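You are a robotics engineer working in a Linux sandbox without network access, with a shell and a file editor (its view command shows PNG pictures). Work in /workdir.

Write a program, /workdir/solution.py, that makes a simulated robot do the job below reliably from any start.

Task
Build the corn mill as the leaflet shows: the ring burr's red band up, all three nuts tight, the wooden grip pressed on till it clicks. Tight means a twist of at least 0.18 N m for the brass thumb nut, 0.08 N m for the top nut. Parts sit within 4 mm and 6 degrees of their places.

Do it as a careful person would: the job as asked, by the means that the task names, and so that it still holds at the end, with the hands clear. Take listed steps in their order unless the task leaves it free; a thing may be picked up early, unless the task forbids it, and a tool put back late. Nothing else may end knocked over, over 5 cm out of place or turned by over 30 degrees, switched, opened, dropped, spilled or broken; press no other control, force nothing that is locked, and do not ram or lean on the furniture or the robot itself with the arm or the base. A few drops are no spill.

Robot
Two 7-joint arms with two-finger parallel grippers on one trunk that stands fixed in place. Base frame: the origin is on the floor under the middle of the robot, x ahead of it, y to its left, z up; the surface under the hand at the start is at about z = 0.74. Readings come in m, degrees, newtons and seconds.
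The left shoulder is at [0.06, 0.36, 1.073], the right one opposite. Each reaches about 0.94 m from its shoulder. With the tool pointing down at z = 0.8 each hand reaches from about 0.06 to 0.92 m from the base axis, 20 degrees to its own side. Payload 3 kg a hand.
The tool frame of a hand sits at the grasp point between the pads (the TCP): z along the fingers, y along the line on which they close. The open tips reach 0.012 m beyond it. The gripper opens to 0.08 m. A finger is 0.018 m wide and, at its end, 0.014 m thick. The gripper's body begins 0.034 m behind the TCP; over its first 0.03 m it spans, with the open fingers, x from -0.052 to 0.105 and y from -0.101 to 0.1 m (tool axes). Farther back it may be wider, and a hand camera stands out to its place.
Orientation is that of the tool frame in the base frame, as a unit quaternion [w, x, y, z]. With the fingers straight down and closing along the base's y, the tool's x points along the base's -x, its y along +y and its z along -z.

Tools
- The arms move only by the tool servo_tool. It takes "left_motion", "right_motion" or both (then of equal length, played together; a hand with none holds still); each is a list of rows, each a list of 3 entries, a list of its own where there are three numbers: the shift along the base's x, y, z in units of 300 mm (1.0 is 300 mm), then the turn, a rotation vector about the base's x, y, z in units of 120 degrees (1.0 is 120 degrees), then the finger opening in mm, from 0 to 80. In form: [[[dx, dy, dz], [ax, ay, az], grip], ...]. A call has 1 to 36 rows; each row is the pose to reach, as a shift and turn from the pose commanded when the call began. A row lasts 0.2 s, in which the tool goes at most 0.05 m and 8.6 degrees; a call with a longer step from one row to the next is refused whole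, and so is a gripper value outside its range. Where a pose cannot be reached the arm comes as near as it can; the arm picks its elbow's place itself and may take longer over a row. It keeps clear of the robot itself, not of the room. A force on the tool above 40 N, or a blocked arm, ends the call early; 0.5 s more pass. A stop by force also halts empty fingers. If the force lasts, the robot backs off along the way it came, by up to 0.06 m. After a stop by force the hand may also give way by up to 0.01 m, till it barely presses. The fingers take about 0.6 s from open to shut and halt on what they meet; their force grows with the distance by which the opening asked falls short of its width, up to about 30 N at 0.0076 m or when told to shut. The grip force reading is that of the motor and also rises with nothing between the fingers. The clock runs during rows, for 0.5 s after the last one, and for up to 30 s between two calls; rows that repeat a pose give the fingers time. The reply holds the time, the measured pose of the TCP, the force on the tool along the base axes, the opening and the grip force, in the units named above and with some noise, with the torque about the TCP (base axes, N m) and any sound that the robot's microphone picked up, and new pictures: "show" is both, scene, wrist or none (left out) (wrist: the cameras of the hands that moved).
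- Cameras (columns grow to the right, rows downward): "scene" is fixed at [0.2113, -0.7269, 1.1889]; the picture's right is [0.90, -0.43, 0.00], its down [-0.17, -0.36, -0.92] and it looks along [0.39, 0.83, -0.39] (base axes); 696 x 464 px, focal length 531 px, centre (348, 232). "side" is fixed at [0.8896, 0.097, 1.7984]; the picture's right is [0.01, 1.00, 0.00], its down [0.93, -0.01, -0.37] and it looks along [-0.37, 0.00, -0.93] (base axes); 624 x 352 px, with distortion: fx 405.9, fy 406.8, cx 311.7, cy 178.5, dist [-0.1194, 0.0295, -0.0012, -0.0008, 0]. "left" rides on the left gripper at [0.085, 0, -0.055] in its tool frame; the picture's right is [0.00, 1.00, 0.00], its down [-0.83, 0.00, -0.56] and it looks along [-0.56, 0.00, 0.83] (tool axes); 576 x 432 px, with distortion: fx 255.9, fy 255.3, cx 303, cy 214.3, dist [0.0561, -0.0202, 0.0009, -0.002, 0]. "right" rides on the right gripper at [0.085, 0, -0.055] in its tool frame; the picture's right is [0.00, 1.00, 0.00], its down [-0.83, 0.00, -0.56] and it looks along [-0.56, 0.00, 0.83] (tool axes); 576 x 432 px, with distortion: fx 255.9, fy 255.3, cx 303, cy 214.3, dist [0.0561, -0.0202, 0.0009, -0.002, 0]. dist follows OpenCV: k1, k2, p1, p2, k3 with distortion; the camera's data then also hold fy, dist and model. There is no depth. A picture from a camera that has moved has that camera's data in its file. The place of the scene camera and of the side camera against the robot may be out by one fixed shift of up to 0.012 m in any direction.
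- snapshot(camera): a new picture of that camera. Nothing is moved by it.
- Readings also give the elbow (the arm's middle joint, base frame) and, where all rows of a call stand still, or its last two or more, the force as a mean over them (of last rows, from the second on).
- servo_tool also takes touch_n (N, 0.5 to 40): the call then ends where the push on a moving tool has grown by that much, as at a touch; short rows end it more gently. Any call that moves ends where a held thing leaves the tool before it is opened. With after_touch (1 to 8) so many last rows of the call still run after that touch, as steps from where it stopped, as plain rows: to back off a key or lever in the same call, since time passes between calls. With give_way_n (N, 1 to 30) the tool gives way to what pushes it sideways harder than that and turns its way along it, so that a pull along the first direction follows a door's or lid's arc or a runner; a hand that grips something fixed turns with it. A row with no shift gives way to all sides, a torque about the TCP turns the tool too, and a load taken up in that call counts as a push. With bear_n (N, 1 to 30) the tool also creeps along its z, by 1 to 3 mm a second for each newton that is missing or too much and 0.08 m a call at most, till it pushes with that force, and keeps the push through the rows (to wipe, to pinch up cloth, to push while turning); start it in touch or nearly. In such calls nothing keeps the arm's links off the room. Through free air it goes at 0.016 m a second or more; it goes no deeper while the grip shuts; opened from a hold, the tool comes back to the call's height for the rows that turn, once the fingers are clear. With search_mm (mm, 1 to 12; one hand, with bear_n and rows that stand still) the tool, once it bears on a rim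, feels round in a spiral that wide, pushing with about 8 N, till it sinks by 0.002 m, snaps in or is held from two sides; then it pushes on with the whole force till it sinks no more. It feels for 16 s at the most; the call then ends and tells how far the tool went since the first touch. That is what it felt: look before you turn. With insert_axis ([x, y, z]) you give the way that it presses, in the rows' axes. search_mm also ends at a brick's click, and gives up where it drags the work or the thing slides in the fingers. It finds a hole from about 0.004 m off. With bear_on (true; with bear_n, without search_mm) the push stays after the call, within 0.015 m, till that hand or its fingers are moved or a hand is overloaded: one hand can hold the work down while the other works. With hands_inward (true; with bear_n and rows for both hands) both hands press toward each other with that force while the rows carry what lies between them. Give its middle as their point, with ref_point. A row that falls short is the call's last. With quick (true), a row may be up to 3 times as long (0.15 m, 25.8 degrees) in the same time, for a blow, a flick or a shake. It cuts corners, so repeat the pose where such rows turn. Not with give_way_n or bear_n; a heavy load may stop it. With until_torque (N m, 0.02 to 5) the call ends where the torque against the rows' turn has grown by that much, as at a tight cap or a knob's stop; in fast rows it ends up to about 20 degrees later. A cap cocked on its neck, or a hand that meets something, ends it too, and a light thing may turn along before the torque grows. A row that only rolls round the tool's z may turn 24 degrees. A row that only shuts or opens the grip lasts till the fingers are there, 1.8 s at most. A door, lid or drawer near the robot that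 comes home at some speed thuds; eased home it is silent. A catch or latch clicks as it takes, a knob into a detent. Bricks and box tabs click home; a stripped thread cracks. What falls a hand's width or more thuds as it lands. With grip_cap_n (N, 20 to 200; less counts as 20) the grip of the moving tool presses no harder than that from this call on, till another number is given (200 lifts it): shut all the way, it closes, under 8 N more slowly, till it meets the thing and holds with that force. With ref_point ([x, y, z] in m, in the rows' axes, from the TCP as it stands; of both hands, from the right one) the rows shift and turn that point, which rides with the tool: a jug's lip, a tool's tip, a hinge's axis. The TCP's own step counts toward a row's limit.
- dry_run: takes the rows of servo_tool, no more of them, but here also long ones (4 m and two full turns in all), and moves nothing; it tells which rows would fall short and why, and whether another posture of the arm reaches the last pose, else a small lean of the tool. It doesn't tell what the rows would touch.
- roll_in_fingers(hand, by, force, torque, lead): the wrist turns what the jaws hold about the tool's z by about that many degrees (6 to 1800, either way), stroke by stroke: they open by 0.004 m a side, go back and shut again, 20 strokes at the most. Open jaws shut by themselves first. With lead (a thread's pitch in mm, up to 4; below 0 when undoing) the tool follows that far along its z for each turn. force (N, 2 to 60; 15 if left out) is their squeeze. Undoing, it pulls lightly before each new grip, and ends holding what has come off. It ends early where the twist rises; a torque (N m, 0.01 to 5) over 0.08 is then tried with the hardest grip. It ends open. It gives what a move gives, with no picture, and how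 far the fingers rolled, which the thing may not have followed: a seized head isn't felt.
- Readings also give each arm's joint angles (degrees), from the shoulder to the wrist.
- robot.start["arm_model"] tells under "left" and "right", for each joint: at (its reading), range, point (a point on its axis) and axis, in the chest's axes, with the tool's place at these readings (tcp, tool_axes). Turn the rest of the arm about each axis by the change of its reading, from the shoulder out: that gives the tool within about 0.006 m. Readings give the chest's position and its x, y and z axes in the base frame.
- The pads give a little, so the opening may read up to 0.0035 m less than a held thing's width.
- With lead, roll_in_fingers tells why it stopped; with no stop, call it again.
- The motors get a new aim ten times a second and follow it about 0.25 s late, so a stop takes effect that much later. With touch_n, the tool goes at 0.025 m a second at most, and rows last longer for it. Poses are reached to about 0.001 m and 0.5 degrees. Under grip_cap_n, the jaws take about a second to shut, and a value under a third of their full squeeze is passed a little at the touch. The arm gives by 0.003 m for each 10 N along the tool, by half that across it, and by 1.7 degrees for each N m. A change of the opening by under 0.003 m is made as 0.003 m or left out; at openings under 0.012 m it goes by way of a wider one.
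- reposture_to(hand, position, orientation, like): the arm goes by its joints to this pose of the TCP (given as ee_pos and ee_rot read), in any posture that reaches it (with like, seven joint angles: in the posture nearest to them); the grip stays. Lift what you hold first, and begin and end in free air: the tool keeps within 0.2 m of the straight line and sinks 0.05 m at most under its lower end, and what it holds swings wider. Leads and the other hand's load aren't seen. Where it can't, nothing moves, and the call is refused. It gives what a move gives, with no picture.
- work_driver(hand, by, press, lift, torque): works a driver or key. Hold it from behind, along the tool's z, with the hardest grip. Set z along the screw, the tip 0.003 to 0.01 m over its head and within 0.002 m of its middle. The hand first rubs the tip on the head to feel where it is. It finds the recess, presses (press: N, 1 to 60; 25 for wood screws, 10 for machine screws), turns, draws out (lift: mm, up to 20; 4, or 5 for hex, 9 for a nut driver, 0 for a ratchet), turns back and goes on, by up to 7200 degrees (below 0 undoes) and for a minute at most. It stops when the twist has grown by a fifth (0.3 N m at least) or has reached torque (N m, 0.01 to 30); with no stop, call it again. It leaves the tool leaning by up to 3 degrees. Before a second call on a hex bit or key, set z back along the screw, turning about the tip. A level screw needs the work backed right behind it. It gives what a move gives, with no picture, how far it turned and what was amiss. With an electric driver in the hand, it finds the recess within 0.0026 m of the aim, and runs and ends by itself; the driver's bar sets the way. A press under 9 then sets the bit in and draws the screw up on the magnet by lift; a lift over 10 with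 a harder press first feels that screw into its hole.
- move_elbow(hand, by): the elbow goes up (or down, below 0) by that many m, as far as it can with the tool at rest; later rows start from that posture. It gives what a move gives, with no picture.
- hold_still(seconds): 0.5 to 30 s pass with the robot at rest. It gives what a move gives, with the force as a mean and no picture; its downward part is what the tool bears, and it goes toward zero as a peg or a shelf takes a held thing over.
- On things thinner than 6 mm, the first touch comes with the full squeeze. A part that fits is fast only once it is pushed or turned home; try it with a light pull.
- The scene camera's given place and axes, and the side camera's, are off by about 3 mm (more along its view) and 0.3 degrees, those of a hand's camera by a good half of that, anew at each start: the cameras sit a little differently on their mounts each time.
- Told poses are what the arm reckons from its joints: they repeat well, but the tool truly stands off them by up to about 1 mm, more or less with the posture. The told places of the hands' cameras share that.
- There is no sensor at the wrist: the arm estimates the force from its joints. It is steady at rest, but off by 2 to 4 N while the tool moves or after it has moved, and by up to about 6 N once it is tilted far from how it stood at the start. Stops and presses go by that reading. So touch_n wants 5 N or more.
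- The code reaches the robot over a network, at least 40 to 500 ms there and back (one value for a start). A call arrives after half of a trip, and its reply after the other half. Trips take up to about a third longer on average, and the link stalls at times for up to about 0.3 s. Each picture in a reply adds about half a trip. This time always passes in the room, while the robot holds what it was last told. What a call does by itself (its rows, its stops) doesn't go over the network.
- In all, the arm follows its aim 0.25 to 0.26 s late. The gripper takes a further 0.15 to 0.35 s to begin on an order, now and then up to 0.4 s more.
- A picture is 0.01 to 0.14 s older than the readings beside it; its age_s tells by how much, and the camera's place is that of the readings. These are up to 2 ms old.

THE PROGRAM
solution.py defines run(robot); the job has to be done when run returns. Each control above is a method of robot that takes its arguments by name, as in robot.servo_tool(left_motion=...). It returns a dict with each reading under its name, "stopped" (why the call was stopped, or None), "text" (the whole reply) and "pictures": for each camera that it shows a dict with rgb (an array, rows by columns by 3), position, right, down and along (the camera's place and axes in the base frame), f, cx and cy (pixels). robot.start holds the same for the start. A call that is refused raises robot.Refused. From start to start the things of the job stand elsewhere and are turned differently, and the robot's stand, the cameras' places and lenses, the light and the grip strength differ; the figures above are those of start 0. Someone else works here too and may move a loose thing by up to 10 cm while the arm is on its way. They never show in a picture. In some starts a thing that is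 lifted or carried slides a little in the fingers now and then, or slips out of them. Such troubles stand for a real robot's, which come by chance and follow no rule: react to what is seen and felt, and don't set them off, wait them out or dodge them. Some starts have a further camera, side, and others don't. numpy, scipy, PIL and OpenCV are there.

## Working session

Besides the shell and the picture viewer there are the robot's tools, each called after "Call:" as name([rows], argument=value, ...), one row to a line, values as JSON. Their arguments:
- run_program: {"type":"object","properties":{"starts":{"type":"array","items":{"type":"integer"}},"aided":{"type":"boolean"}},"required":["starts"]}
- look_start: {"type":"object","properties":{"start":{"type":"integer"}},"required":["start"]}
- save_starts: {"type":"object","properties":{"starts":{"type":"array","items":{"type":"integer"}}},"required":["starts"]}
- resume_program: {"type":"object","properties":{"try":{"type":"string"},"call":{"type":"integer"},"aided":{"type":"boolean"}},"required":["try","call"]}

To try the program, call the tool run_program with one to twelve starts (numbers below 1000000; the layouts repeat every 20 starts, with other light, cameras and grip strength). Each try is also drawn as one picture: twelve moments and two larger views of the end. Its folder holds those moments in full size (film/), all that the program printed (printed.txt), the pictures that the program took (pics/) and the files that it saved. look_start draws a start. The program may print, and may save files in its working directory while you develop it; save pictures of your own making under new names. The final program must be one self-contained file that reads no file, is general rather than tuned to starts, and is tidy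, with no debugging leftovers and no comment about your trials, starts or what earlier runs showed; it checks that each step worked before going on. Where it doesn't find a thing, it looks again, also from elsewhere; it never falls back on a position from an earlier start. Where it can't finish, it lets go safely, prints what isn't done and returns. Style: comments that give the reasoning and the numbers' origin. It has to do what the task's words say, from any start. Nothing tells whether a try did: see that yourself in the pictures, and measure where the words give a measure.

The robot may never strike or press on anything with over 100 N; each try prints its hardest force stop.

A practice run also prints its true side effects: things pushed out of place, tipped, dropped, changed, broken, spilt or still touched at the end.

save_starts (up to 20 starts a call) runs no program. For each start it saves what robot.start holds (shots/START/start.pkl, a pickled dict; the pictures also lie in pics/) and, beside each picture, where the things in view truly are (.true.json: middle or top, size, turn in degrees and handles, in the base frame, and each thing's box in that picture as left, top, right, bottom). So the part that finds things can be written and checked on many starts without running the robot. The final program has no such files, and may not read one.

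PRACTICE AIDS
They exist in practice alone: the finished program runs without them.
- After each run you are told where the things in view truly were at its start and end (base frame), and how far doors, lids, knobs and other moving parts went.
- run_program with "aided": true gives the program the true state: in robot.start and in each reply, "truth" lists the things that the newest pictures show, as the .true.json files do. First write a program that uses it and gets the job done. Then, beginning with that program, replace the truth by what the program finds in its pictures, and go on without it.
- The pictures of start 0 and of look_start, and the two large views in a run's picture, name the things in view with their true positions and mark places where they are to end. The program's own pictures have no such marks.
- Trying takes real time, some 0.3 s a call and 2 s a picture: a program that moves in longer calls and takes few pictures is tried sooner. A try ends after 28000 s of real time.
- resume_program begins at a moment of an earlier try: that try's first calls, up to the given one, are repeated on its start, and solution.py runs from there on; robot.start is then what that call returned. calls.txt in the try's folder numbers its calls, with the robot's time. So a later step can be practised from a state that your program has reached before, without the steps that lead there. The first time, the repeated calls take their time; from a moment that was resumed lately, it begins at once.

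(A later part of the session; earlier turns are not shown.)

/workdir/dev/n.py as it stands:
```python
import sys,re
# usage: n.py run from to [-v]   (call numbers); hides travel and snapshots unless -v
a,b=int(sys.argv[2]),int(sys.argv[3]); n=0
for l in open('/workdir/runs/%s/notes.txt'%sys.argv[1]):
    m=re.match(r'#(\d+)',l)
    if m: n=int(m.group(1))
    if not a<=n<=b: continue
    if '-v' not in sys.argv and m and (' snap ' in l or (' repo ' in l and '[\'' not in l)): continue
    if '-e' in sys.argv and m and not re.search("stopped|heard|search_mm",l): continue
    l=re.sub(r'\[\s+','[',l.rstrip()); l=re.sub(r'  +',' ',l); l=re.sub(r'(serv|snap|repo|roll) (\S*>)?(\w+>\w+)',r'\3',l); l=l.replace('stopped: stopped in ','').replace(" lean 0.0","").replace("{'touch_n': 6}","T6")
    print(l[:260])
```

Call:
run_program(starts=[334,335,336,337,338,339,340,341,342,343,344,345], aided=true)

```text
start 334: the program ran to its end; ended at 1452 s after 710 calls; force stops 0; side effects: none; picture: runs/028_start334/film.png
truly, at the start (base frame, m): mill body middle [0.43, 0.033, 0.82], turned -90.0 degrees; meal drawer middle [0.611, 0.332, 0.758], turned 95.0 degrees; spindle middle [0.492, 0.185, 0.818], turned -70.0 degrees; cone burr middle [0.246, -0.014, 0.754], turned -139.0 degrees; ring burr middle [0.444, 0.371, 0.754], turned -102.0 degrees; copper hopper middle [0.275, 0.424, 0.765], turned 83.0 degrees; bridge middle [0.588, -0.212, 0.746], turned 98.0 degrees; spacer middle [0.499, -0.185, 0.75], turned 40.0 degrees; crank middle [0.429, -0.185, 0.751], turned 103.0 degrees; brass thumb nut middle [0.569, -0.04, 0.747], turned 157.0 degrees; brass thumb nut middle [0.497, -0.301, 0.747], turned -104.0 degrees; top nut middle [0.354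, -0.163, 0.75], turned 56.0 degrees; wooden grip middle [0.362, -0.218, 0.756], turned 80.0 degrees; peg block middle [0.492, 0.185, 0.75], turned -70.0 degrees; mill leaflet middle [0.741, -0.023, 0.873], turned -91.0 degrees
truly, at the end (base frame, m): mill body middle [0.428, 0.033, 0.82], turned -91.0 degrees; meal drawer middle [0.425, 0.032, 0.772], turned -91.0 degrees; spindle middle [0.45, 0.033, 0.862], turned -162.0 degrees; cone burr middle [0.451, 0.033, 0.823], turned 137.0 degrees; ring burr middle [0.451, 0.033, 0.821], turned -103.0 degrees; copper hopper middle [0.451, 0.034, 0.852], turned -174.0 degrees; bridge middle [0.45, 0.034, 0.884], turned 89.0 degrees; spacer middle [0.45, 0.033, 0.9], turned -42.0 degrees; crank middle [0.449, -0.007, 0.919], turned -91.0 degrees; brass thumb nut middle [0.451, 0.097, 0.897], turned -17.0 degrees; brass thumb nut middle [0.45, -0.031, 0.897], turned -72.0 degrees; top nut middle [0.45, 0.033, 0.931], turned 58.0 degrees; wooden grip middle [0.449, -0.046, 0.933], turned 62.0 degrees
#152 Trouble: the hopper slipped out of the fingers.
#351 Trouble: the spacer isn't where it was.
#708 The mill is built.

start 335: the program ran to its end; ended at 1403 s after 683 calls; force stops 0; side effects: none; picture: runs/028_start335/film.png
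truly, at the start (base frame, m): mill body middle [0.529, 0.069, 0.82], turned -93.0 degrees; meal drawer middle [0.374, 0.249, 0.758], turned -88.0 degrees; spindle middle [0.505, 0.216, 0.818], turned -102.0 degrees; cone burr middle [0.767, 0.289, 0.754], turned -79.0 degrees; ring burr middle [0.674, 0.159, 0.754], turned 89.0 degrees; copper hopper middle [0.565, 0.371, 0.765], turned 114.0 degrees; bridge middle [0.579, -0.286, 0.746], turned -118.0 degrees; spacer middle [0.357, 0.132, 0.75], turned 31.0 degrees; crank middle [0.506, -0.114, 0.751], turned 143.0 degrees; brass thumb nut middle [0.375, -0.124, 0.747], turned 161.0 degrees; brass thumb nut middle [0.467, -0.219, 0.747], turned -87.0 degrees; top nut middle [0.37, 0.043, 0.75], turned -67.0 degrees; wooden grip middle [0.683, -0.163, 0.756], turned -142.0 degrees; peg block middle [0.505, 0.216, 0.75], turned -102.0 degrees
truly, at the end (base frame, m): mill body middle [0.528, 0.069, 0.82], turned -93.0 degrees; meal drawer middle [0.525, 0.069, 0.772], turned -93.0 degrees; spindle middle [0.55, 0.068, 0.862], turned -102.0 degrees; cone burr middle [0.55, 0.068, 0.823], turned -175.0 degrees; ring burr middle [0.55, 0.068, 0.821], turned -4.0 degrees; copper hopper middle [0.551, 0.069, 0.852], turned 173.0 degrees; bridge middle [0.55, 0.068, 0.884], turned -93.0 degrees; spacer middle [0.55, 0.068, 0.9], turned -122.0 degrees; crank middle [0.548, 0.028, 0.919], turned -93.0 degrees; brass thumb nut middle [0.553, 0.132, 0.897], turned 3.0 degrees; brass thumb nut middle [0.547, 0.004, 0.897], turned 38.0 degrees; top nut middle [0.55, 0.068, 0.931], turned -80.0 degrees; wooden grip middle [0.546, -0.012, 0.932], turned -84.0 degrees
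#681 The mill is built.

start 336: the program ran to its end; ended at 1420 s after 700 calls; force stops 0; side effects: none; picture: runs/028_start336/film.png
truly, at the start (base frame, m): mill body middle [0.421, 0.02, 0.82], turned -90.0 degrees; meal drawer middle [0.379, 0.205, 0.758], turned -91.0 degrees; spindle middle [0.503, 0.198, 0.818], turned -69.0 degrees; cone burr middle [0.48, 0.325, 0.754], turned 10.0 degrees; ring burr middle [0.25, 0.171, 0.754], turned -66.0 degrees; copper hopper middle [0.371, 0.41, 0.765], turned 108.0 degrees; bridge middle [0.491, -0.279, 0.746], turned 139.0 degrees; spacer middle [0.213, -0.137, 0.75], turned -17.0 degrees; crank middle [0.253, 0.017, 0.751], turned 42.0 degrees; brass thumb nut middle [0.489, -0.372, 0.747], turned 99.0 degrees; brass thumb nut middle [0.449, -0.12, 0.747], turned 178.0 degrees; top nut middle [0.563, -0.165, 0.75], turned 104.0 degrees; wooden grip middle [0.564, -0.059, 0.756], turned 146.0 degrees; mill leaflet middle [0.715, 0.056, 0.873], turned -87.0 degrees; peg block middle [0.503, 0.198, 0.75], turned -69.0 degrees
truly, at the end (base frame, m): mill body middle [0.42, 0.02, 0.82], turned -91.0 degrees; meal drawer middle [0.417, 0.02, 0.772], turned -91.0 degrees; spindle middle [0.442, 0.019, 0.862], turned 16.0 degrees; cone burr middle [0.442, 0.019, 0.823], turned -35.0 degrees; ring burr middle [0.442, 0.019, 0.821], turned -7.0 degrees; copper hopper middle [0.442, 0.019, 0.852], turned 28.0 degrees; bridge middle [0.442, 0.02, 0.884], turned -92.0 degrees; spacer middle [0.442, 0.019, 0.9], turned 154.0 degrees; crank middle [0.44, -0.021, 0.919], turned -93.0 degrees; brass thumb nut middle [0.441, -0.044, 0.897], turned -146.0 degrees; brass thumb nut middle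 [0.443, 0.084, 0.897], turned 30.0 degrees; top nut middle [0.442, 0.019, 0.931], turned 134.0 degrees; wooden grip middle [0.438, -0.06, 0.932], turned 128.0 degrees
#239 Trouble: no free way for the right arm.
#698 The mill is built.

start 337: the program ran to its end; ended at 1445 s after 663 calls; force stops 0; side effects: none; picture: runs/028_start337/film.png
truly, at the start (base frame, m): mill body middle [0.525, 0.025, 0.82], turned -92.0 degrees; meal drawer middle [0.322, 0.108, 0.758], turned -107.0 degrees; spindle middle [0.447, 0.193, 0.818], turned -81.0 degrees; cone burr middle [0.46, 0.407, 0.754], turned -37.0 degrees; ring burr middle [0.63, 0.337, 0.754], turned -21.0 degrees; copper hopper middle [0.32, 0.348, 0.765], turned 69.0 degrees; bridge middle [0.479, -0.41, 0.746], turned 122.0 degrees; spacer middle [0.499, -0.156, 0.75], turned -58.0 degrees; crank middle [0.351, -0.424, 0.751], turned -16.0 degrees; brass thumb nut middle [0.234, -0.035, 0.747], turned 36.0 degrees; brass thumb nut middle [0.301, -0.057, 0.747], turned -109.0 degrees; top nut middle [0.386, -0.056, 0.75], turned 0.0 degrees; wooden grip middle [0.26, -0.181, 0.756], turned 93.0 degrees; peg block middle [0.447, 0.193, 0.75], turned -81.0 degrees; mill leaflet middle [0.755, 0.032, 0.873], turned -89.0 degrees
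truly, at the end (base frame, m): mill body middle [0.525, 0.025, 0.82], turned -92.0 degrees; meal drawer middle [0.522, 0.025, 0.772], turned -92.0 degrees; spindle middle [0.547, 0.023, 0.862], turned -163.0 degrees; cone burr middle [0.548, 0.024, 0.823], turned 78.0 degrees; ring burr middle [0.548, 0.024, 0.821], turned 98.0 degrees; copper hopper middle [0.549, 0.024, 0.852], turned -118.0 degrees; bridge middle [0.547, 0.024, 0.884], turned 87.0 degrees; spacer middle [0.546, 0.023, 0.9], turned -64.0 degrees; crank middle [0.545, -0.017, 0.919], turned -92.0 degrees; brass thumb nut middle [0.55, 0.088, 0.897], turned -121.0 degrees; brass thumb nut middle [0.545, -0.04, 0.897], turned 9.0 degrees; top nut middle [0.546, 0.023, 0.931], turned -67.0 degrees; wooden grip middle [0.544, -0.056, 0.932], turned 137.0 degrees
#110 Trouble: the ring burr isn't where it was.
#337 Trouble: the right arm can't move so.
#340 Trouble: the right arm can't move so.
#655 The mill is built.

start 338: the program ran to its end; ended at 1596 s after 723 calls; force stops 0; side effects: none; picture: runs/028_start338/film.png
truly, at the start (base frame, m): mill body middle [0.528, 0.094, 0.82], turned -2.0 degrees; meal drawer middle [0.329, 0.384, 0.758], turned 178.0 degrees; spindle middle [0.429, 0.29, 0.818], turned -124.0 degrees; cone burr middle [0.52, 0.239, 0.754], turned 119.0 degrees; ring burr middle [0.657, 0.292, 0.754], turned 124.0 degrees; copper hopper middle [0.284, 0.049, 0.765], turned 110.0 degrees; bridge middle [0.511, -0.307, 0.746], turned -2.0 degrees; spacer middle [0.33, 0.171, 0.75], turned -5.0 degrees; crank middle [0.285, -0.078, 0.751], turned -139.0 degrees; brass thumb nut middle [0.398, -0.116, 0.747], turned 2.0 degrees; brass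 thumb nut middle [0.418, -0.037, 0.747], turned 58.0 degrees; top nut middle [0.496, -0.056, 0.75], turned 98.0 degrees; wooden grip middle [0.408, -0.228, 0.756], turned 24.0 degrees; mill leaflet middle [0.768, -0.021, 0.873], turned -93.0 degrees; peg block middle [0.429, 0.29, 0.75], turned -124.0 degrees
truly, at the end (base frame, m): mill body middle [0.528, 0.095, 0.82], turned -2.0 degrees; meal drawer middle [0.528, 0.092, 0.772], turned -2.0 degrees; spindle middle [0.53, 0.117, 0.862], turned -136.0 degrees; cone burr middle [0.529, 0.117, 0.823], turned -66.0 degrees; ring burr middle [0.529, 0.117, 0.821], turned -13.0 degrees; copper hopper middle [0.529, 0.117, 0.852], turned 153.0 degrees; bridge middle [0.529, 0.117, 0.884], turned -3.0 degrees; spacer middle [0.53, 0.116, 0.9], turned 96.0 degrees; crank middle [0.57, 0.112, 0.919], turned -5.0 degrees; brass thumb nut middle [0.593, 0.115, 0.897], turned 41.0 degrees; brass thumb nut middle [0.465, 0.12, 0.897], turned -86.0 degrees; top nut middle [0.531, 0.116, 0.931], turned 97.0 degrees; wooden grip middle [0.609, 0.108, 0.932], turned 124.0 degrees
#721 The mill is built.

start 339: the program ran to its end; ended at 1455 s after 696 calls; force stops 0; side effects: none; picture: runs/028_start339/film.png
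truly, at the start (base frame, m): mill body middle [0.447, 0.07, 0.82], turned -76.0 degrees; meal drawer middle [0.406, 0.276, 0.758], turned -102.0 degrees; spindle middle [0.624, 0.235, 0.818], turned -80.0 degrees; cone burr middle [0.539, 0.375, 0.754], turned 119.0 degrees; ring burr middle [0.451, 0.402, 0.754], turned 34.0 degrees; copper hopper middle [0.329, 0.427, 0.765], turned -19.0 degrees; bridge middle [0.469, -0.202, 0.746], turned -114.0 degrees; spacer middle [0.295, 0.249, 0.75], turned 82.0 degrees; crank middle [0.615, -0.013, 0.751], turned -55.0 degrees; brass thumb nut middle [0.356, -0.18, 0.747], turned 33.0 degrees; brass thumb nut middle [0.286, 0.045, 0.747], turned 97.0 degrees; top nut middle [0.286, -0.166, 0.75], turned 107.0 degrees; wooden grip middle [0.594, -0.13, 0.756], turned 113.0 degrees; mill leaflet middle [0.816, 0.119, 0.873], turned -85.0 degrees; peg block middle [0.624, 0.235, 0.75], turned -80.0 degrees
truly, at the end (base frame, m): mill body middle [0.446, 0.069, 0.82], turned -77.0 degrees; meal drawer middle [0.443, 0.069, 0.772], turned -77.0 degrees; spindle middle [0.469, 0.074, 0.862], turned -150.0 degrees; cone burr middle [0.468, 0.074, 0.823], turned 91.0 degrees; ring burr middle [0.468, 0.074, 0.821], turned 47.0 degrees; copper hopper middle [0.468, 0.074, 0.852], turned 43.0 degrees; bridge middle [0.468, 0.074, 0.884], turned -78.0 degrees; spacer middle [0.469, 0.074, 0.9], turned -49.0 degrees; crank middle [0.478, 0.035, 0.919], turned -77.0 degrees; brass thumb nut middle [0.483, 0.012, 0.897], turned -39.0 degrees; brass thumb nut middle [0.453, 0.137, 0.897], turned -15.0 degrees; top nut middle [0.469, 0.073, 0.931], turned 94.0 degrees; wooden grip middle [0.486, -0.004, 0.932], turned 125.0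 degrees
#694 The mill is built.

start 340: the program ran to its end; ended at 1743 s after 736 calls; force stops 0; side effects: none; picture: runs/028_start340/film.png
truly, at the start (base frame, m): mill body middle [0.555, 0.115, 0.82], turned 174.0 degrees; meal drawer middle [0.473, 0.332, 0.758], turned -72.0 degrees; spindle middle [0.64, 0.309, 0.818], turned -86.0 degrees; cone burr middle [0.687, 0.221, 0.754], turned -90.0 degrees; ring burr middle [0.667, 0.418, 0.754], turned -93.0 degrees; copper hopper middle [0.506, 0.472, 0.765], turned 157.0 degrees; bridge middle [0.735, -0.196, 0.746], turned 172.0 degrees; spacer middle [0.716, -0.02, 0.75], turned 178.0 degrees; crank middle [0.677, -0.281, 0.751], turned -18.0 degrees; brass thumb nut middle [0.64, -0.114, 0.747], turned -38.0 degrees; brass thumb nut middle [0.403, 0.014, 0.747], turned -115.0 degrees; top nut middle [0.533, -0.339, 0.75], turned 128.0 degrees; wooden grip middle [0.514, -0.11, 0.756], turned -75.0 degrees; peg block middle [0.64, 0.309, 0.75], turned -86.0 degrees; mill leaflet middle [0.875, 0.091, 0.873], turned -89.0 degrees
truly, at the end (base frame, m): mill body middle [0.554, 0.115, 0.82], turned 174.0 degrees; meal drawer middle [0.555, 0.117, 0.772], turned 174.0 degrees; spindle middle [0.552, 0.094, 0.862], turned -135.0 degrees; cone burr middle [0.552, 0.093, 0.823], turned 43.0 degrees; ring burr middle [0.552, 0.093, 0.821], turned -130.0 degrees; copper hopper middle [0.552, 0.093, 0.852], turned 27.0 degrees; bridge middle [0.552, 0.094, 0.884], turned 174.0 degrees; spacer middle [0.552, 0.095, 0.9], turned -46.0 degrees; crank middle [0.512, 0.099, 0.919], turned 175.0 degrees; brass thumb nut middle [0.488, 0.099, 0.897], turned -13.0 degrees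; brass thumb nut middle [0.616, 0.086, 0.897], turned 96.0 degrees; top nut middle [0.552, 0.095, 0.931], turned 154.0 degrees; wooden grip middle [0.473, 0.102, 0.932], turned -49.0 degrees
#318 Trouble: the spacer slipped out of the fingers.
#384 Trouble: the crank slipped out of the fingers.
#406 Trouble: the crank slipped out of the fingers.
#734 The mill is built.

start 341: the program ran to its end; ended at 1366 s after 638 calls; force stops 0; side effects: none; picture: runs/028_start341/film.png
truly, at the start (base frame, m): mill body middle [0.458, 0.007, 0.82], turned -91.0 degrees; meal drawer middle [0.293, 0.251, 0.758], turned 83.0 degrees; spindle middle [0.486, 0.219, 0.818], turned -90.0 degrees; cone burr middle [0.424, 0.468, 0.754], turned 38.0 degrees; ring burr middle [0.581, 0.278, 0.754], turned 139.0 degrees; copper hopper middle [0.293, 0.437, 0.765], turned 152.0 degrees; bridge middle [0.529, -0.229, 0.746], turned 9.0 degrees; spacer middle [0.53, 0.142, 0.75], turned -107.0 degrees; crank middle [0.296, 0.033, 0.751], turned 138.0 degrees; brass thumb nut middle [0.315, -0.11, 0.747], turned -178.0 degrees; brass thumb nut middle [0.309, 0.127, 0.747], turned 132.0 degrees; top nut middle [0.609, -0.16, 0.75], turned 163.0 degrees; wooden grip middle [0.404, -0.208, 0.756], turned -22.0 degrees; peg block middle [0.486, 0.219, 0.75], turned -90.0 degrees; mill leaflet middle [0.764, 0.002, 0.873], turned -85.0 degrees
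truly, at the end (base frame, m): mill body middle [0.457, 0.007, 0.82], turned -91.0 degrees; meal drawer middle [0.455, 0.007, 0.772], turned -91.0 degrees; spindle middle [0.479, 0.007, 0.862], turned -101.0 degrees; cone burr middle [0.48, 0.007, 0.823], turned 14.0 degrees; ring burr middle [0.48, 0.006, 0.821], turned 92.0 degrees; copper hopper middle [0.48, 0.006, 0.852], turned 88.0 degrees; bridge middle [0.479, 0.008, 0.884], turned 89.0 degrees; spacer middle [0.479, 0.007, 0.9], turned 151.0 degrees; crank middle [0.478, -0.033, 0.919], turned -92.0 degrees; brass thumb nut middle [0.478, -0.057, 0.897], turned 114.0 degrees; brass thumb nut middle [0.481, 0.071, 0.897], turned -10.0 degrees; top nut middle [0.479, 0.007, 0.931], turned -100.0 degrees; wooden grip middle [0.477, -0.073, 0.932], turned 9.0 degrees
#636 The mill is built.

start 342: the program ran to its end; ended at 1538 s after 708 calls; force stops 0; side effects: none; picture: runs/028_start342/film.png
truly, at the start (base frame, m): mill body middle [0.406, -0.009, 0.82], turned -91.0 degrees; meal drawer middle [0.339, 0.179, 0.758], turned -71.0 degrees; spindle middle [0.496, 0.136, 0.818], turned -97.0 degrees; cone burr middle [0.504, 0.263, 0.754], turned 67.0 degrees; ring burr middle [0.56, 0.339, 0.754], turned -98.0 degrees; copper hopper middle [0.379, 0.322, 0.765], turned 179.0 degrees; bridge middle [0.57, -0.27, 0.746], turned -148.0 degrees; spacer middle [0.231, -0.155, 0.75], turned -178.0 degrees; crank middle [0.392, -0.173, 0.751], turned -179.0 degrees; brass thumb nut middle [0.454, -0.264, 0.747], turned 28.0 degrees; brass thumb nut middle [0.242, -0.05, 0.747], turned -37.0 degrees; top nut middle [0.283, -0.285, 0.75], turned 64.0 degrees; wooden grip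 middle [0.385, -0.237, 0.756], turned 137.0 degrees; mill leaflet middle [0.715, 0.036, 0.873], turned -108.0 degrees; peg block middle [0.496, 0.136, 0.75], turned -97.0 degrees
truly, at the end (base frame, m): mill body middle [0.405, -0.009, 0.82], turned -91.0 degrees; meal drawer middle [0.402, -0.01, 0.772], turned -91.0 degrees; spindle middle [0.427, -0.01, 0.862], turned -162.0 degrees; cone burr middle [0.427, -0.009, 0.823], turned 77.0 degrees; ring burr middle [0.428, -0.009, 0.821], turned -100.0 degrees; copper hopper middle [0.428, -0.009, 0.852], turned 115.0 degrees; bridge middle [0.427, -0.009, 0.884], turned -91.0 degrees; spacer middle [0.426, -0.01, 0.9], turned 31.0 degrees; crank middle [0.426, -0.05, 0.919], turned -91.0 degrees; brass thumb nut middle [0.426, -0.074, 0.897], turned 28.0 degrees; brass thumb nut middle [0.429, 0.054, 0.897], turned -170.0 degrees; top nut middle [0.427, -0.01, 0.931], turned 104.0 degrees; wooden grip middle [0.425, -0.089, 0.932], turned 180.0 degrees
#22 Trouble: the thumb nut isn't where it was.
#706 The mill is built.

start 343: the program ran to its end; ended at 1426 s after 702 calls; force stops 0; side effects: none; picture: runs/028_start343/film.png
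truly, at the start (base frame, m): mill body middle [0.552, -0.12, 0.82], turned 84.0 degrees; meal drawer middle [0.448, 0.108, 0.758], turned -67.0 degrees; spindle middle [0.667, 0.102, 0.818], turned -72.0 degrees; cone burr middle [0.708, 0.009, 0.754], turned -158.0 degrees; ring burr middle [0.655, 0.249, 0.754], turned 133.0 degrees; copper hopper middle [0.483, 0.283, 0.765], turned 157.0 degrees; bridge middle [0.783, -0.329, 0.746], turned -168.0 degrees; spacer middle [0.684, -0.087, 0.75], turned -171.0 degrees; crank middle [0.63, -0.458, 0.751], turned 119.0 degrees; brass thumb nut middle [0.377, -0.086, 0.747], turned 60.0 degrees; brass thumb nut middle [0.407, -0.256, 0.747], turned -71.0 degrees; top nut middle [0.325, -0.025, 0.75], turned 67.0 degrees; wooden grip middle [0.394, -0.404, 0.756], turned 1.0 degrees; peg block middle [0.667, 0.102, 0.75], turned -72.0 degrees
truly, at the end (base frame, m): mill body middle [0.552, -0.119, 0.82], turned 84.0 degrees; meal drawer middle [0.554, -0.119, 0.772], turned 84.0 degrees; spindle middle [0.53, -0.117, 0.862], turned -106.0 degrees; cone burr middle [0.53, -0.117, 0.823], turned 27.0 degrees; ring burr middle [0.529, -0.118, 0.821], turned -83.0 degrees; copper hopper middle [0.529, -0.118, 0.852], turned 64.0 degrees; bridge middle [0.53, -0.117, 0.884], turned 84.0 degrees; spacer middle [0.531, -0.116, 0.9], turned 32.0 degrees; crank middle [0.534, -0.077, 0.919], turned 85.0 degrees; brass thumb nut middle [0.536, -0.053, 0.897], turned 5.0 degrees; brass thumb nut middle [0.523, -0.181, 0.897], turned 142.0 degrees; top nut middle [0.531, -0.116, 0.931], turned -2.0 degrees; wooden grip middle [0.538, -0.037, 0.932], turned -50.0 degrees
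#201 Trouble: the bridge isn't where it was.
#700 The mill is built.

start 344: the program ran to its end; ended at 1319 s after 641 calls; force stops 0; side effects: none; picture: runs/028_start344/film.png
truly, at the start (base frame, m): mill body middle [0.458, 0.06, 0.82], turned -95.0 degrees; meal drawer middle [0.343, 0.338, 0.758], turned 85.0 degrees; spindle middle [0.539, 0.212, 0.818], turned -85.0 degrees; cone burr middle [0.454, 0.342, 0.754], turned 160.0 degrees; ring burr middle [0.591, 0.431, 0.754], turned -126.0 degrees; copper hopper middle [0.376, 0.498, 0.765], turned 122.0 degrees; bridge middle [0.677, -0.204, 0.746], turned -71.0 degrees; spacer middle [0.567, -0.157, 0.75], turned -114.0 degrees; crank middle [0.449, -0.181, 0.751], turned 88.0 degrees; brass thumb nut middle [0.278, 0.017, 0.747], turned -8.0 degrees; brass thumb nut middle [0.275, 0.114, 0.747], turned -51.0 degrees; top nut middle [0.293, -0.182, 0.75], turned -19.0 degrees; wooden grip middle [0.575, -0.096, 0.756], turned -176.0 degrees; mill leaflet middle [0.745, 0.149, 0.873], turned -84.0 degrees; peg block middle [0.539, 0.212, 0.75], turned -85.0 degrees
truly, at the end (base frame, m): mill body middle [0.458, 0.06, 0.82], turned -95.0 degrees; meal drawer middle [0.455, 0.061, 0.772], turned -95.0 degrees; spindle middle [0.48, 0.058, 0.862], turned -165.0 degrees; cone burr middle [0.48, 0.058, 0.823], turned 123.0 degrees; ring burr middle [0.48, 0.059, 0.821], turned -176.0 degrees; copper hopper middle [0.48, 0.058, 0.852], turned 167.0 degrees; bridge middle [0.479, 0.059, 0.884], turned -95.0 degrees; spacer middle [0.479, 0.058, 0.9], turned -81.0 degrees; crank middle [0.476, 0.018, 0.919], turned -94.0 degrees; brass thumb nut middle [0.475, -0.005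, 0.897], turned -9.0 degrees; brass thumb nut middle [0.485, 0.122, 0.897], turned -177.0 degrees; top nut middle [0.479, 0.058, 0.931], turned -42.0 degrees; wooden grip middle [0.473, -0.021, 0.932], turned 164.0 degrees; roller middle [0.518, -0.74, 0.763], turned 0.0 degrees
#639 The mill is built.

start 345: the program ran to its end; ended at 1424 s after 667 calls; force stops 0; side effects: none; picture: runs/028_start345/film.png
truly, at the start (base frame, m): mill body middle [0.412, 0.09, 0.82], turned -84.0 degrees; meal drawer middle [0.299, 0.245, 0.758], turned -92.0 degrees; spindle middle [0.472, 0.273, 0.818], turned -56.0 degrees; cone burr middle [0.56, 0.242, 0.754], turned -155.0 degrees; ring burr middle [0.418, 0.446, 0.754], turned -138.0 degrees; copper hopper middle [0.29, 0.432, 0.765], turned 96.0 degrees; bridge middle [0.568, 0.035, 0.746], turned -111.0 degrees; spacer middle [0.593, 0.177, 0.75], turned 83.0 degrees; crank middle [0.464, -0.076, 0.751], turned 97.0 degrees; brass thumb nut middle [0.264, 0.008, 0.747], turned -56.0 degrees; brass thumb nut middle [0.238, -0.083, 0.747], turned 141.0 degrees; top nut middle [0.365, -0.283, 0.75], turned -53.0 degrees; wooden grip middle [0.402, -0.193, 0.756], turned -77.0 degrees; peg block middle [0.472, 0.273, 0.75], turned -56.0 degrees; mill leaflet middle [0.736, 0.063, 0.873], turned -89.0 degrees
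truly, at the end (base frame, m): mill body middle [0.412, 0.091, 0.82], turned -84.0 degrees; meal drawer middle [0.409, 0.091, 0.772], turned -84.0 degrees; spindle middle [0.433, 0.093, 0.862], turned -96.0 degrees; cone burr middle [0.434, 0.093, 0.823], turned 75.0 degrees; ring burr middle [0.434, 0.093, 0.821], turned -148.0 degrees; copper hopper middle [0.434, 0.093, 0.852], turned 134.0 degrees; bridge middle [0.433, 0.094, 0.884], turned -84.0 degrees; spacer middle [0.432, 0.093, 0.9], turned -27.0 degrees; crank middle [0.435, 0.054, 0.919], turned -86.0 degrees; brass thumb nut middle [0.441, 0.029, 0.897], turned 44.0 degrees; brass thumb nut middle [0.427, 0.157, 0.897], turned 37.0 degrees; top nut middle [0.432, 0.093, 0.931], turned -150.0 degrees; wooden grip middle [0.438, 0.014, 0.933], turned -43.0 degrees; roller middle [0.518, -0.74, 0.763], turned 0.0 degrees
#663 The mill is built.
```

```bash
cd /workdir && ls runs/028_start334 && cd dev && cat nut.py && python nut.py $(ls ../runs | grep ^028) 2>&1 | cut -c1-260 | head -80
```

```text
calls.txt
film
film.png
log.pkl
notes.txt
pics
printed.txt
solution.py
state_0.pkl
state_110.pkl
state_137.pkl
state_16.pkl
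state_195.pkl
state_241.pkl
state_266.pkl
state_296.pkl
state_321.pkl
state_346.pkl
state_376.pkl
state_406.pkl
state_42.pkl
state_431.pkl
state_58.pkl
state_619.pkl
state_665.pkl
state_690.pkl
state_81.pkl
import sys; from re2 import *
for run in sys.argv[1:]:
    prev=None; out=[]; first=None
    for n,e in log(run).items():
        T={t['name']:t for t in e['truth'] or []}
        ref='spindle' if 'spindle' in T else 'cone burr'
        if 'top nut' in T and ref in T and 0.9<T['top nut']['centre'][2]<0.94:
            r=wrap(T['top nut']['yaw']-T[ref]['yaw'])
            if first is None: first=(r,ref)
            r=(n,T['top nut']['yaw'],2160-wrap(r-first[0]))
            if prev is None or r[1:]!=prev[1:]: out.append('#%d:%.0f'%(n,r[2]))
            prev=r
    print(run,first,' '.join(out))
028_start334 (-139.0, 'spindle') #431:2160 #465:2157 #488:2153 #499:2031 #510:2270 #521:2138 #532:2144 #558:2161 #588:2160 #615:2161 #639:2161 #652:2161 #661:2161 #690:2161 #708:2161
028_start335 (22.0, 'spindle') #404:2160 #438:2154 #461:2147 #472:2026 #483:2265 #494:2132 #505:2141 #529:2159 #558:2159 #585:2160 #609:2160 #622:2160 #631:2160 #662:2160 #681:2160
028_start336 (118.0, 'spindle') #437:2160 #474:2157 #497:2154 #508:2033 #519:2272 #530:2138 #541:2144 #569:2160 #600:2161 #627:2161 #651:2161 #680:2161 #698:2160
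028_start337 (96.0, 'spindle') #403:2160 #437:2152 #460:2144 #471:2023 #482:2261 #493:2136 #504:2142 #528:2155 #558:2160 #584:2160 #608:2160 #655:2160
028_start338 (-126.0, 'spindle') #420:2160 #458:2159 #485:2156 #500:2036 #515:2274 #530:2137 #541:2141 #566:2161 #593:2160 #616:2161 #648:2161 #657:2161 #670:2161 #721:2161
028_start339 (-117.0, 'spindle') #422:2160 #456:2155 #479:2152 #490:2031 #501:2270 #512:2136 #523:2141 #553:2160 #581:2160 #605:2160 #629:2160 #638:2160 #647:2160 #676:2160 #694:2159
028_start340 (-72.0, 'spindle') #489:2160 #526:2154 #549:2148 #560:2026 #571:2263 #582:2137 #593:2141 #617:2159 #640:2159 #663:2160 #687:2159 #716:2159 #734:2159
028_start341 (0.0, 'spindle') #380:2160 #417:2154 #440:2150 #451:2028 #462:2267 #473:2137 #484:2142 #513:2160 #542:2160 #569:2160 #613:2160 #631:2159
028_start342 (-94.0, 'spindle') #452:2160 #486:2156 #509:2150 #520:2028 #531:2266 #542:2135 #553:2143 #583:2161 #607:2160 #635:2160 #659:2160 #688:2161 #706:2160
028_start343 (104.0, 'spindle') #444:2160 #478:2159 #501:2161 #512:2039 #523:2277 #534:2136 #545:2139 #569:2160 #590:2160 #611:2160 #635:2160 #644:2161 #653:2160 #682:2160 #700:2160
028_start344 (123.0, 'spindle') #385:2160 #419:2159 #442:2156 #453:2035 #464:2273 #475:2137 #486:2144 #514:2160 #537:2160 #561:2161 #585:2161 #616:2161 #639:2160
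028_start345 (-53.0, 'spindle') #420:2160 #454:2157 #477:2158 #488:2036 #499:2275 #510:2138 #521:2143 #549:2161 #578:2160 #601:2161 #645:2161 #663:2161
```

```bash
cd /workdir && cat runs/028_start334/printed.txt | tail -5
```

```text
#152 Trouble: the hopper slipped out of the fingers.
#351 Trouble: the spacer isn't where it was.
#708 The mill is built.
```

```bash
cd /workdir && python dev/n.py 028_start334 143 165 | cut -c1-230; echo ------; python dev/n.py 028_start336 232 246 | cut -c1-230; echo -----; python dev/n.py 028_start337 330 346 | cut -c1-260
```

```text
#143 t284 surround>advance l p[-350.8 -151.9 80.5] yaw 120 lean 40 F[0.8 -0.9 -0.8] w17.6 T6
 confirm hopper [-391.6 -174.9 -0.3] yaw 119.7 ERR[-0.1 0.1 0.0] sup 0.83/588 (0.2s)
#146 t288 surround>advance l p[-350.6 -151.0 56.7] yaw 120 lean 40 F[0.8 -1.6 -0.3] w17.6 T6
#147 t289 pinch>surround l p[-350.7 -151.9 52.9] yaw 120 lean 40 F[2.5 -2.0 -0.1] w17.6
#148 t290 pinch>set_grip l p[-350.7 -151.8 52.9] yaw 120 lean 40 F[2.2 -1.9 0.0] w2.9
#151 t293 fetch>take l p[-350.7 -152.3 112.2] yaw 120 lean 40 F[1.4 -1.9 -1.8] w2.9
#152 t295 travel>reposture l p[-298.5 -68.3 176.9] yaw 128 lean 35 F[2.4 -1.9 1.3] w0.0 q[1 -5 -5 149 18 68 24] ['stopped (left hand): the held thing left the tool; the commanded pose is now the measured one']
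PRINT Trouble: the hopper slipped out of the fingers.
#153 t298 serv recover l p[-300.9 -69.7 227.7] yaw 128 lean 35 F[2.0 -2.3 0.4] w0.0 {'touch_n': 15}
#155 t302 view>set_grip l p[-353.7 -83.0 326.5] yaw 135 lean 30 F[1.4 -0.5 1.0] w79.8
#156 t305 view>advance l p[-353.5 -83.4 266.7] yaw 135 lean 30 F[1.6 -1.1 -0.5] w79.8 T6
 search hopper LOST [-339.3 -97.1 -0.3] yaw 127.4 ERR[18.8 15.1 0.0]!!
 search took 0s
#160 t313 view>set_grip l p[-418.6 -50.6 226.4] yaw -45 lean 10 F[1.0 -0.8 -0.1] w79.8
#161 t316 view>advance l p[-418.0 -50.8 166.5] yaw -45 lean 10 F[1.2 -1.2 -0.5] w79.8 T6
------
 confirm thumb nut [139.1 5.4 -0.2] yaw 179.7 ERR[-0.3 -0.6 -0.0] trueyaw 178.0 sup 0.73/97 (0.3s)
 confirm grip [78.8 121.0 -0.2] yaw 89.7 ERR[-0.2 -0.3 0.0] sup 0.74/112 (0.1s)
#234 t418 surround>advance r p[139.5 5.3 20.3] yaw 180 lean 0 F[-0.9 1.1 1.2] w38.8 T6
#235 t418 pinch>surround r p[139.1 5.7 16.9] yaw 180 lean 0 F[-0.1 1.2 1.3] w38.8
#236 t420 pinch>set_grip r p[138.7 5.1 17.0] yaw 180 lean 0 F[0.2 1.8 1.2] w25.2
#239 t423 fetch>take r p[139.0 5.3 77.0] yaw 180 lean 0 F[-0.5 2.6 -2.4] w25.2
PRINT Trouble: no free way for the right arm.
#240 t431 serv recover r p[138.9 5.1 232.3] yaw 180 lean 0 F[0.2 1.8 -1.7] w25.2 {'touch_n': 15}
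 measure_load thumb nut [259.5 16.8 59.7] yaw 179.7 lean 0.2 ERR[-0.9 0.4 -0.2] trueyaw 178.0 sup 0.28/103 0.27/107 0.11/101 0.87/96 (0.6s)
 confirm crank [167.0 -84.3 -0.2] yaw -30.0 ERR[-0.1 -0.1 0.0] dyaw 0.3 trueyaw -120.0 sup 0.75/203 (0.2s)
 confirm top nut [183.9 119.7 -0.2] yaw 89.7 ERR[-1.1 -0.1 0.0] trueyaw 104.0 sup 0.78/77 (0.1s)
#244 t442 sink>advance r p[259.5 16.4 16.7] yaw 180 lean 0 F[-0.1 -0.2 1.3] w25.2 T6 ['stopped in row 21 (right hand): TOUCH']
#245 t443 let_go>set_grip r p[259.5 16.4 16.7] yaw 180 lean 0 F[-0.2 -0.2 1.3] w33.2
#246 t444 recover>put_down r p[259.8 15.8 76.9] yaw 180 lean 0 F[0.9 0.4 -0.8] w33.2
-----
#330 t927 stack>retreat l p[-0.5 0.3 229.8] yaw -0 lean 1 F[0.9 -0.4 -0.3] w26.2
 measure_mill mill body [546.7 24.1 740.0] yaw -92.3 ERR[0.1 -0.8 0.0] dyaw -0.3 sup (0.8s)
 measure_pin spindle [0.0 0.0 50.0] yaw 0.0 lean 0.4 ERR[0.2 -1.0 0.0] dyaw -0.3 trueyaw -122.0 sup 0.43/47 (0.1s)
 measure_rise spacer [0.3 0.5 149.0] yaw 0.0 lean 0.3 ERR[0.2 -0.8 -1.0] sup 0.85/52 (0.0s)
==== STEP 14 fit the crank at call 332 cpu 159
 PLAN crank right hold 1 cost 7.5
#333 t932 surround>set_grip r p[732.8 -218.4 410.0] yaw 47 lean 0 F[-0.8 0.2 1.5] w29.7
REFUSED reposture_to right stack>fetch>take>pinch>surround>start>travel>reposture it found no way there; nothing moved
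REFUSED reposture_to right stack>fetch>take>pinch>surround>start>travel>reposture it found no way there; nothing moved
REFUSED reposture_to right stack>fetch>take>pinch>surround>start>travel>reposture it found no way there; nothing moved
PRINT Trouble: the right arm can't move so.
#338 t947 serv recover r p[579.0 -147.7 230.4] yaw -160 lean 6 F[-0.2 1.0 -0.8] w29.7 {'touch_n': 15}
 PLAN crank right hold 1 cost 9.2
#339 t949 surround>set_grip r p[578.8 -147.8 230.1] yaw -160 lean 6 F[-0.4 1.1 -0.8] w29.7
REFUSED reposture_to right stack>fetch>take>pinch>surround>start>travel>reposture it found no way there; nothing moved
REFUSED reposture_to right stack>fetch>take>pinch>surround>start>travel>reposture it found no way there; nothing moved
REFUSED reposture_to right stack>fetch>take>pinch>surround>start>travel>reposture it found no way there; nothing moved
PRINT Trouble: the right arm can't move so.
#341 t956 serv recover r p[512.4 -149.5 230.4] yaw -132 lean 3 F[-1.4 -0.9 -0.7] w29.7 {'touch_n': 15}
 PLAN crank right hold 0 cost 12.4
#342 t958 surround>set_grip r p[512.3 -149.4 230.2] yaw -132 lean 3 F[-1.6 -1.0 -0.7] w29.7
 confirm crank [445.9 -216.3 -0.0] yaw 76.0 ERR[-0.6 -1.5 0.0] dyaw -0.3 trueyaw -16.0 sup 0.75/210 (0.5s)
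#346 t968 surround>advance r p[453.5 -185.1 41.2] yaw 76 lean 0 F[-0.6 -0.0 1.8] w29.7 T6
```

```bash
cd /workdir && python dev/n.py 028_start340 308 335 | cut -c1-230; echo ...; python dev/n.py 028_start340 372 425 | cut -c1-230
```

```text
 confirm spacer [-174.3 94.1 -0.0] yaw -173.8 ERR[0.1 0.1 0.0] sup 0.77/95 (0.3s)
#310 t946 surround>advance r p[-174.4 94.2 45.0] yaw -174 lean 0 F[0.4 -1.1 -0.6] w32.6 T6
 confirm spacer [-174.6 94.2 -0.0] yaw -173.8 ERR[-0.2 0.2 0.0] sup 0.78/117 (0.3s)
#313 t950 surround>advance r p[-174.9 94.1 20.9] yaw -174 lean 0 F[0.0 -0.4 -0.1] w32.6 T6
#314 t952 pinch>surround r p[-174.0 94.1 16.7] yaw -173 lean 0 F[-0.4 -0.9 0.2] w32.6
#315 t953 pinch>set_grip r p[-174.0 94.2 16.7] yaw -173 lean 0 F[-0.4 -1.0 0.4] w18.1
#318 t957 fetch>take r p[-173.6 94.5 75.9] yaw -173 lean 0 F[0.0 -1.0 -1.7] w0.0 ['stopped in row 4 (right hand): the held thing left the tool; the commanded pose is now the measured one']
PRINT Trouble: the spacer slipped out of the fingers.
#319 t964 serv recover r p[-173.4 94.9 229.9] yaw -173 lean 0 F[0.0 -0.4 -0.1] w0.0 {'touch_n': 15}
#321 t969 view>set_grip r p[-103.6 103.3 320.7] yaw -174 lean 10 F[0.3 -0.6 0.3] w79.9
#322 t972 view>advance r p[-103.7 103.2 260.6] yaw -174 lean 10 F[-0.7 -0.8 -0.1] w79.9 T6
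 search spacer LOST [-174.1 94.5 -0.0] yaw -173.8 ERR[1.2 0.6 0.0]
 search took 0s
#329 t989 view>set_grip l p[-177.6 94.7 181.9] yaw 6 lean 10 F[-1.2 -1.4 -0.2] w79.9
#330 t993 view>advance l p[-178.6 95.5 120.6] yaw 6 lean 10 F[-0.7 -0.3 0.7] w79.9 T6
...
 confirm crank [-125.5 349.6 -0.3] yaw 168.1 ERR[1.0 0.3 0.0] dyaw 0.1 trueyaw -18.0 sup 0.77/211 (0.5s)
#375 t1088 surround>advance r p[-156.8 356.0 41.4] yaw 168 lean 0 F[0.2 -0.1 0.9] w29.2 T6
 confirm crank [-125.6 349.5 -0.3] yaw 168.2 ERR[1.0 0.2 0.0] dyaw 0.1 trueyaw -18.0 sup 0.74/248 (0.4s)
#378 t1092 surround>advance r p[-156.8 356.1 17.6] yaw 168 lean 0 F[1.3 -0.7 0.5] w29.2 T6
#379 t1094 pinch>surround r p[-156.9 356.1 12.9] yaw 169 lean 0 F[0.6 -1.1 0.8] w29.2
#380 t1095 pinch>set_grip r p[-156.8 356.4 12.9] yaw 169 lean 0 F[0.8 -0.8 0.8] w15.2
#383 t1099 fetch>take r p[-157.2 356.0 73.0] yaw 169 lean 0 F[0.6 -1.2 -1.3] w15.2
#384 t1103 travel>reposture r p[-99.2 160.7 380.6] yaw -96 lean 0 F[0.2 -0.2 -1.6] w0.0 q[26 14 0 92 0 74 -52] ['heard: thud', 'stopped (right hand): the held thing left the tool; the commanded pose is now the measured one']
PRINT Trouble: the crank slipped out of the fingers.
#386 t1110 view>set_grip r p[-166.7 184.2 320.2] yaw 6 lean 10 F[-0.1 0.1 0.5] w79.9
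#387 t1113 view>advance r p[-165.6 183.9 260.6] yaw 6 lean 10 F[0.7 -0.0 -0.3] w79.9 T6
 search crank [-94.3 186.2 -0.3] yaw -94.4 ERR[0.3 1.3 0.0] dyaw -0.4 trueyaw 80.0
 search took 1s
 PLAN crank left hold 0 cost 0.9
#390 t1118 surround>set_grip l p[314.3 -578.6 409.8] yaw -129 lean 0 F[-0.4 -1.3 -1.9] w29.2
 confirm crank [-94.4 186.9 -0.3] yaw -94.3 ERR[0.2 1.9 0.0] dyaw -0.4 trueyaw 80.0 sup 0.74/210 (0.9s)
#398 t1138 surround>advance l p[-97.1 154.6 40.4] yaw -94 lean 0 F[-1.5 0.2 -0.1] w29.2 T6
 confirm crank [-94.4 187.1 -0.3] yaw -94.3 ERR[0.2 2.1 -0.0] dyaw -0.3 trueyaw 80.0 sup 0.75/245 (0.4s)
#401 t1142 surround>advance l p[-97.0 155.3 17.6] yaw -94 lean 0 F[-3.4 0.4 -1.7] w29.2 T6
#402 t1144 pinch>surround l p[-96.8 155.3 12.9] yaw -94 lean 0 F[-1.4 -0.3 -0.4] w29.2
#403 t1145 pinch>set_grip l p[-96.9 155.3 12.9] yaw -94 lean 0 F[-1.1 -0.6 -0.2] w15.2
#406 t1150 fetch>take l p[-96.7 154.9 63.6] yaw -94 lean 0 F[-2.2 -0.4 -1.7] w0.0 ['stopped in row 4 (left hand): the held thing left the tool; the commanded pose is now the measured one']
PRINT Trouble: the crank slipped out of the fingers.
#407 t1157 serv recover l p[-96.6 154.9 229.9] yaw -94 lean 0 F[-1.6 -1.0 -1.8] w0.0 {'touch_n': 15}
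#409 t1163 view>set_grip l p[-24.1 195.0 320.6] yaw -174 lean 10 F[-2.0 0.2 -0.5] w79.9
#410 t1166 view>advance l p[-23.6 194.7 260.1] yaw -174 lean 10 F[-2.2 -0.1 -1.2] w79.9 T6
 search crank [-95.5 186.8 -0.3] yaw -95.2 ERR[-0.5 2.0 0.0] dyaw -0.2 trueyaw 79.0
 search took 1s
 PLAN crank left hold 1 cost 1.3
#413 t1172 surround>set_grip l p[-23.7 194.6 260.2] yaw -174 lean 10 F[-2.4 -0.3 -1.2] w28.9
 confirm crank [-94.7 187.0 -0.3] yaw -95.2 ERR[0.2 2.2 0.0] dyaw -0.3 trueyaw 79.0 sup 0.72/221 (0.4s)
 confirm grip [17.8 206.2 -0.3] yaw -174.0 ERR[1.5 1.9 0.0] sup 0.72/103 (0.0s)
#417 t1180 surround>advance l p[-97.6 155.2 41.4] yaw 85 lean 0 F[-1.8 0.1 -0.3] w28.9 T6
 confirm crank [-95.2 186.8 -0.3] yaw -95.3 ERR[-0.2 2.0 0.0] dyaw -0.4 trueyaw 79.0 sup 0.70/258 (0.3s)
 confirm grip [17.9 206.4 -0.3] yaw -174.0 ERR[1.6 2.1 0.0] sup 0.72/110 (0.1s)
#420 t1184 surround>advance l p[-98.3 154.7 17.1] yaw 85 lean 0 F[-1.2 -0.3 -1.4] w28.9 T6
#421 t1186 pinch>surround l p[-98.0 154.9 12.9] yaw 85 lean 0 F[-0.9 -1.0 -1.9] w28.9
#422 t1187 pinch>set_grip l p[-98.0 154.8 13.2] yaw 85 lean 1 F[-1.1 -1.3 -1.1] w15.2
#425 t1191 fetch>take l p[-97.5 155.1 72.6] yaw 85 lean 1 F[-1.9 -0.9 -1.6] w15.2
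```

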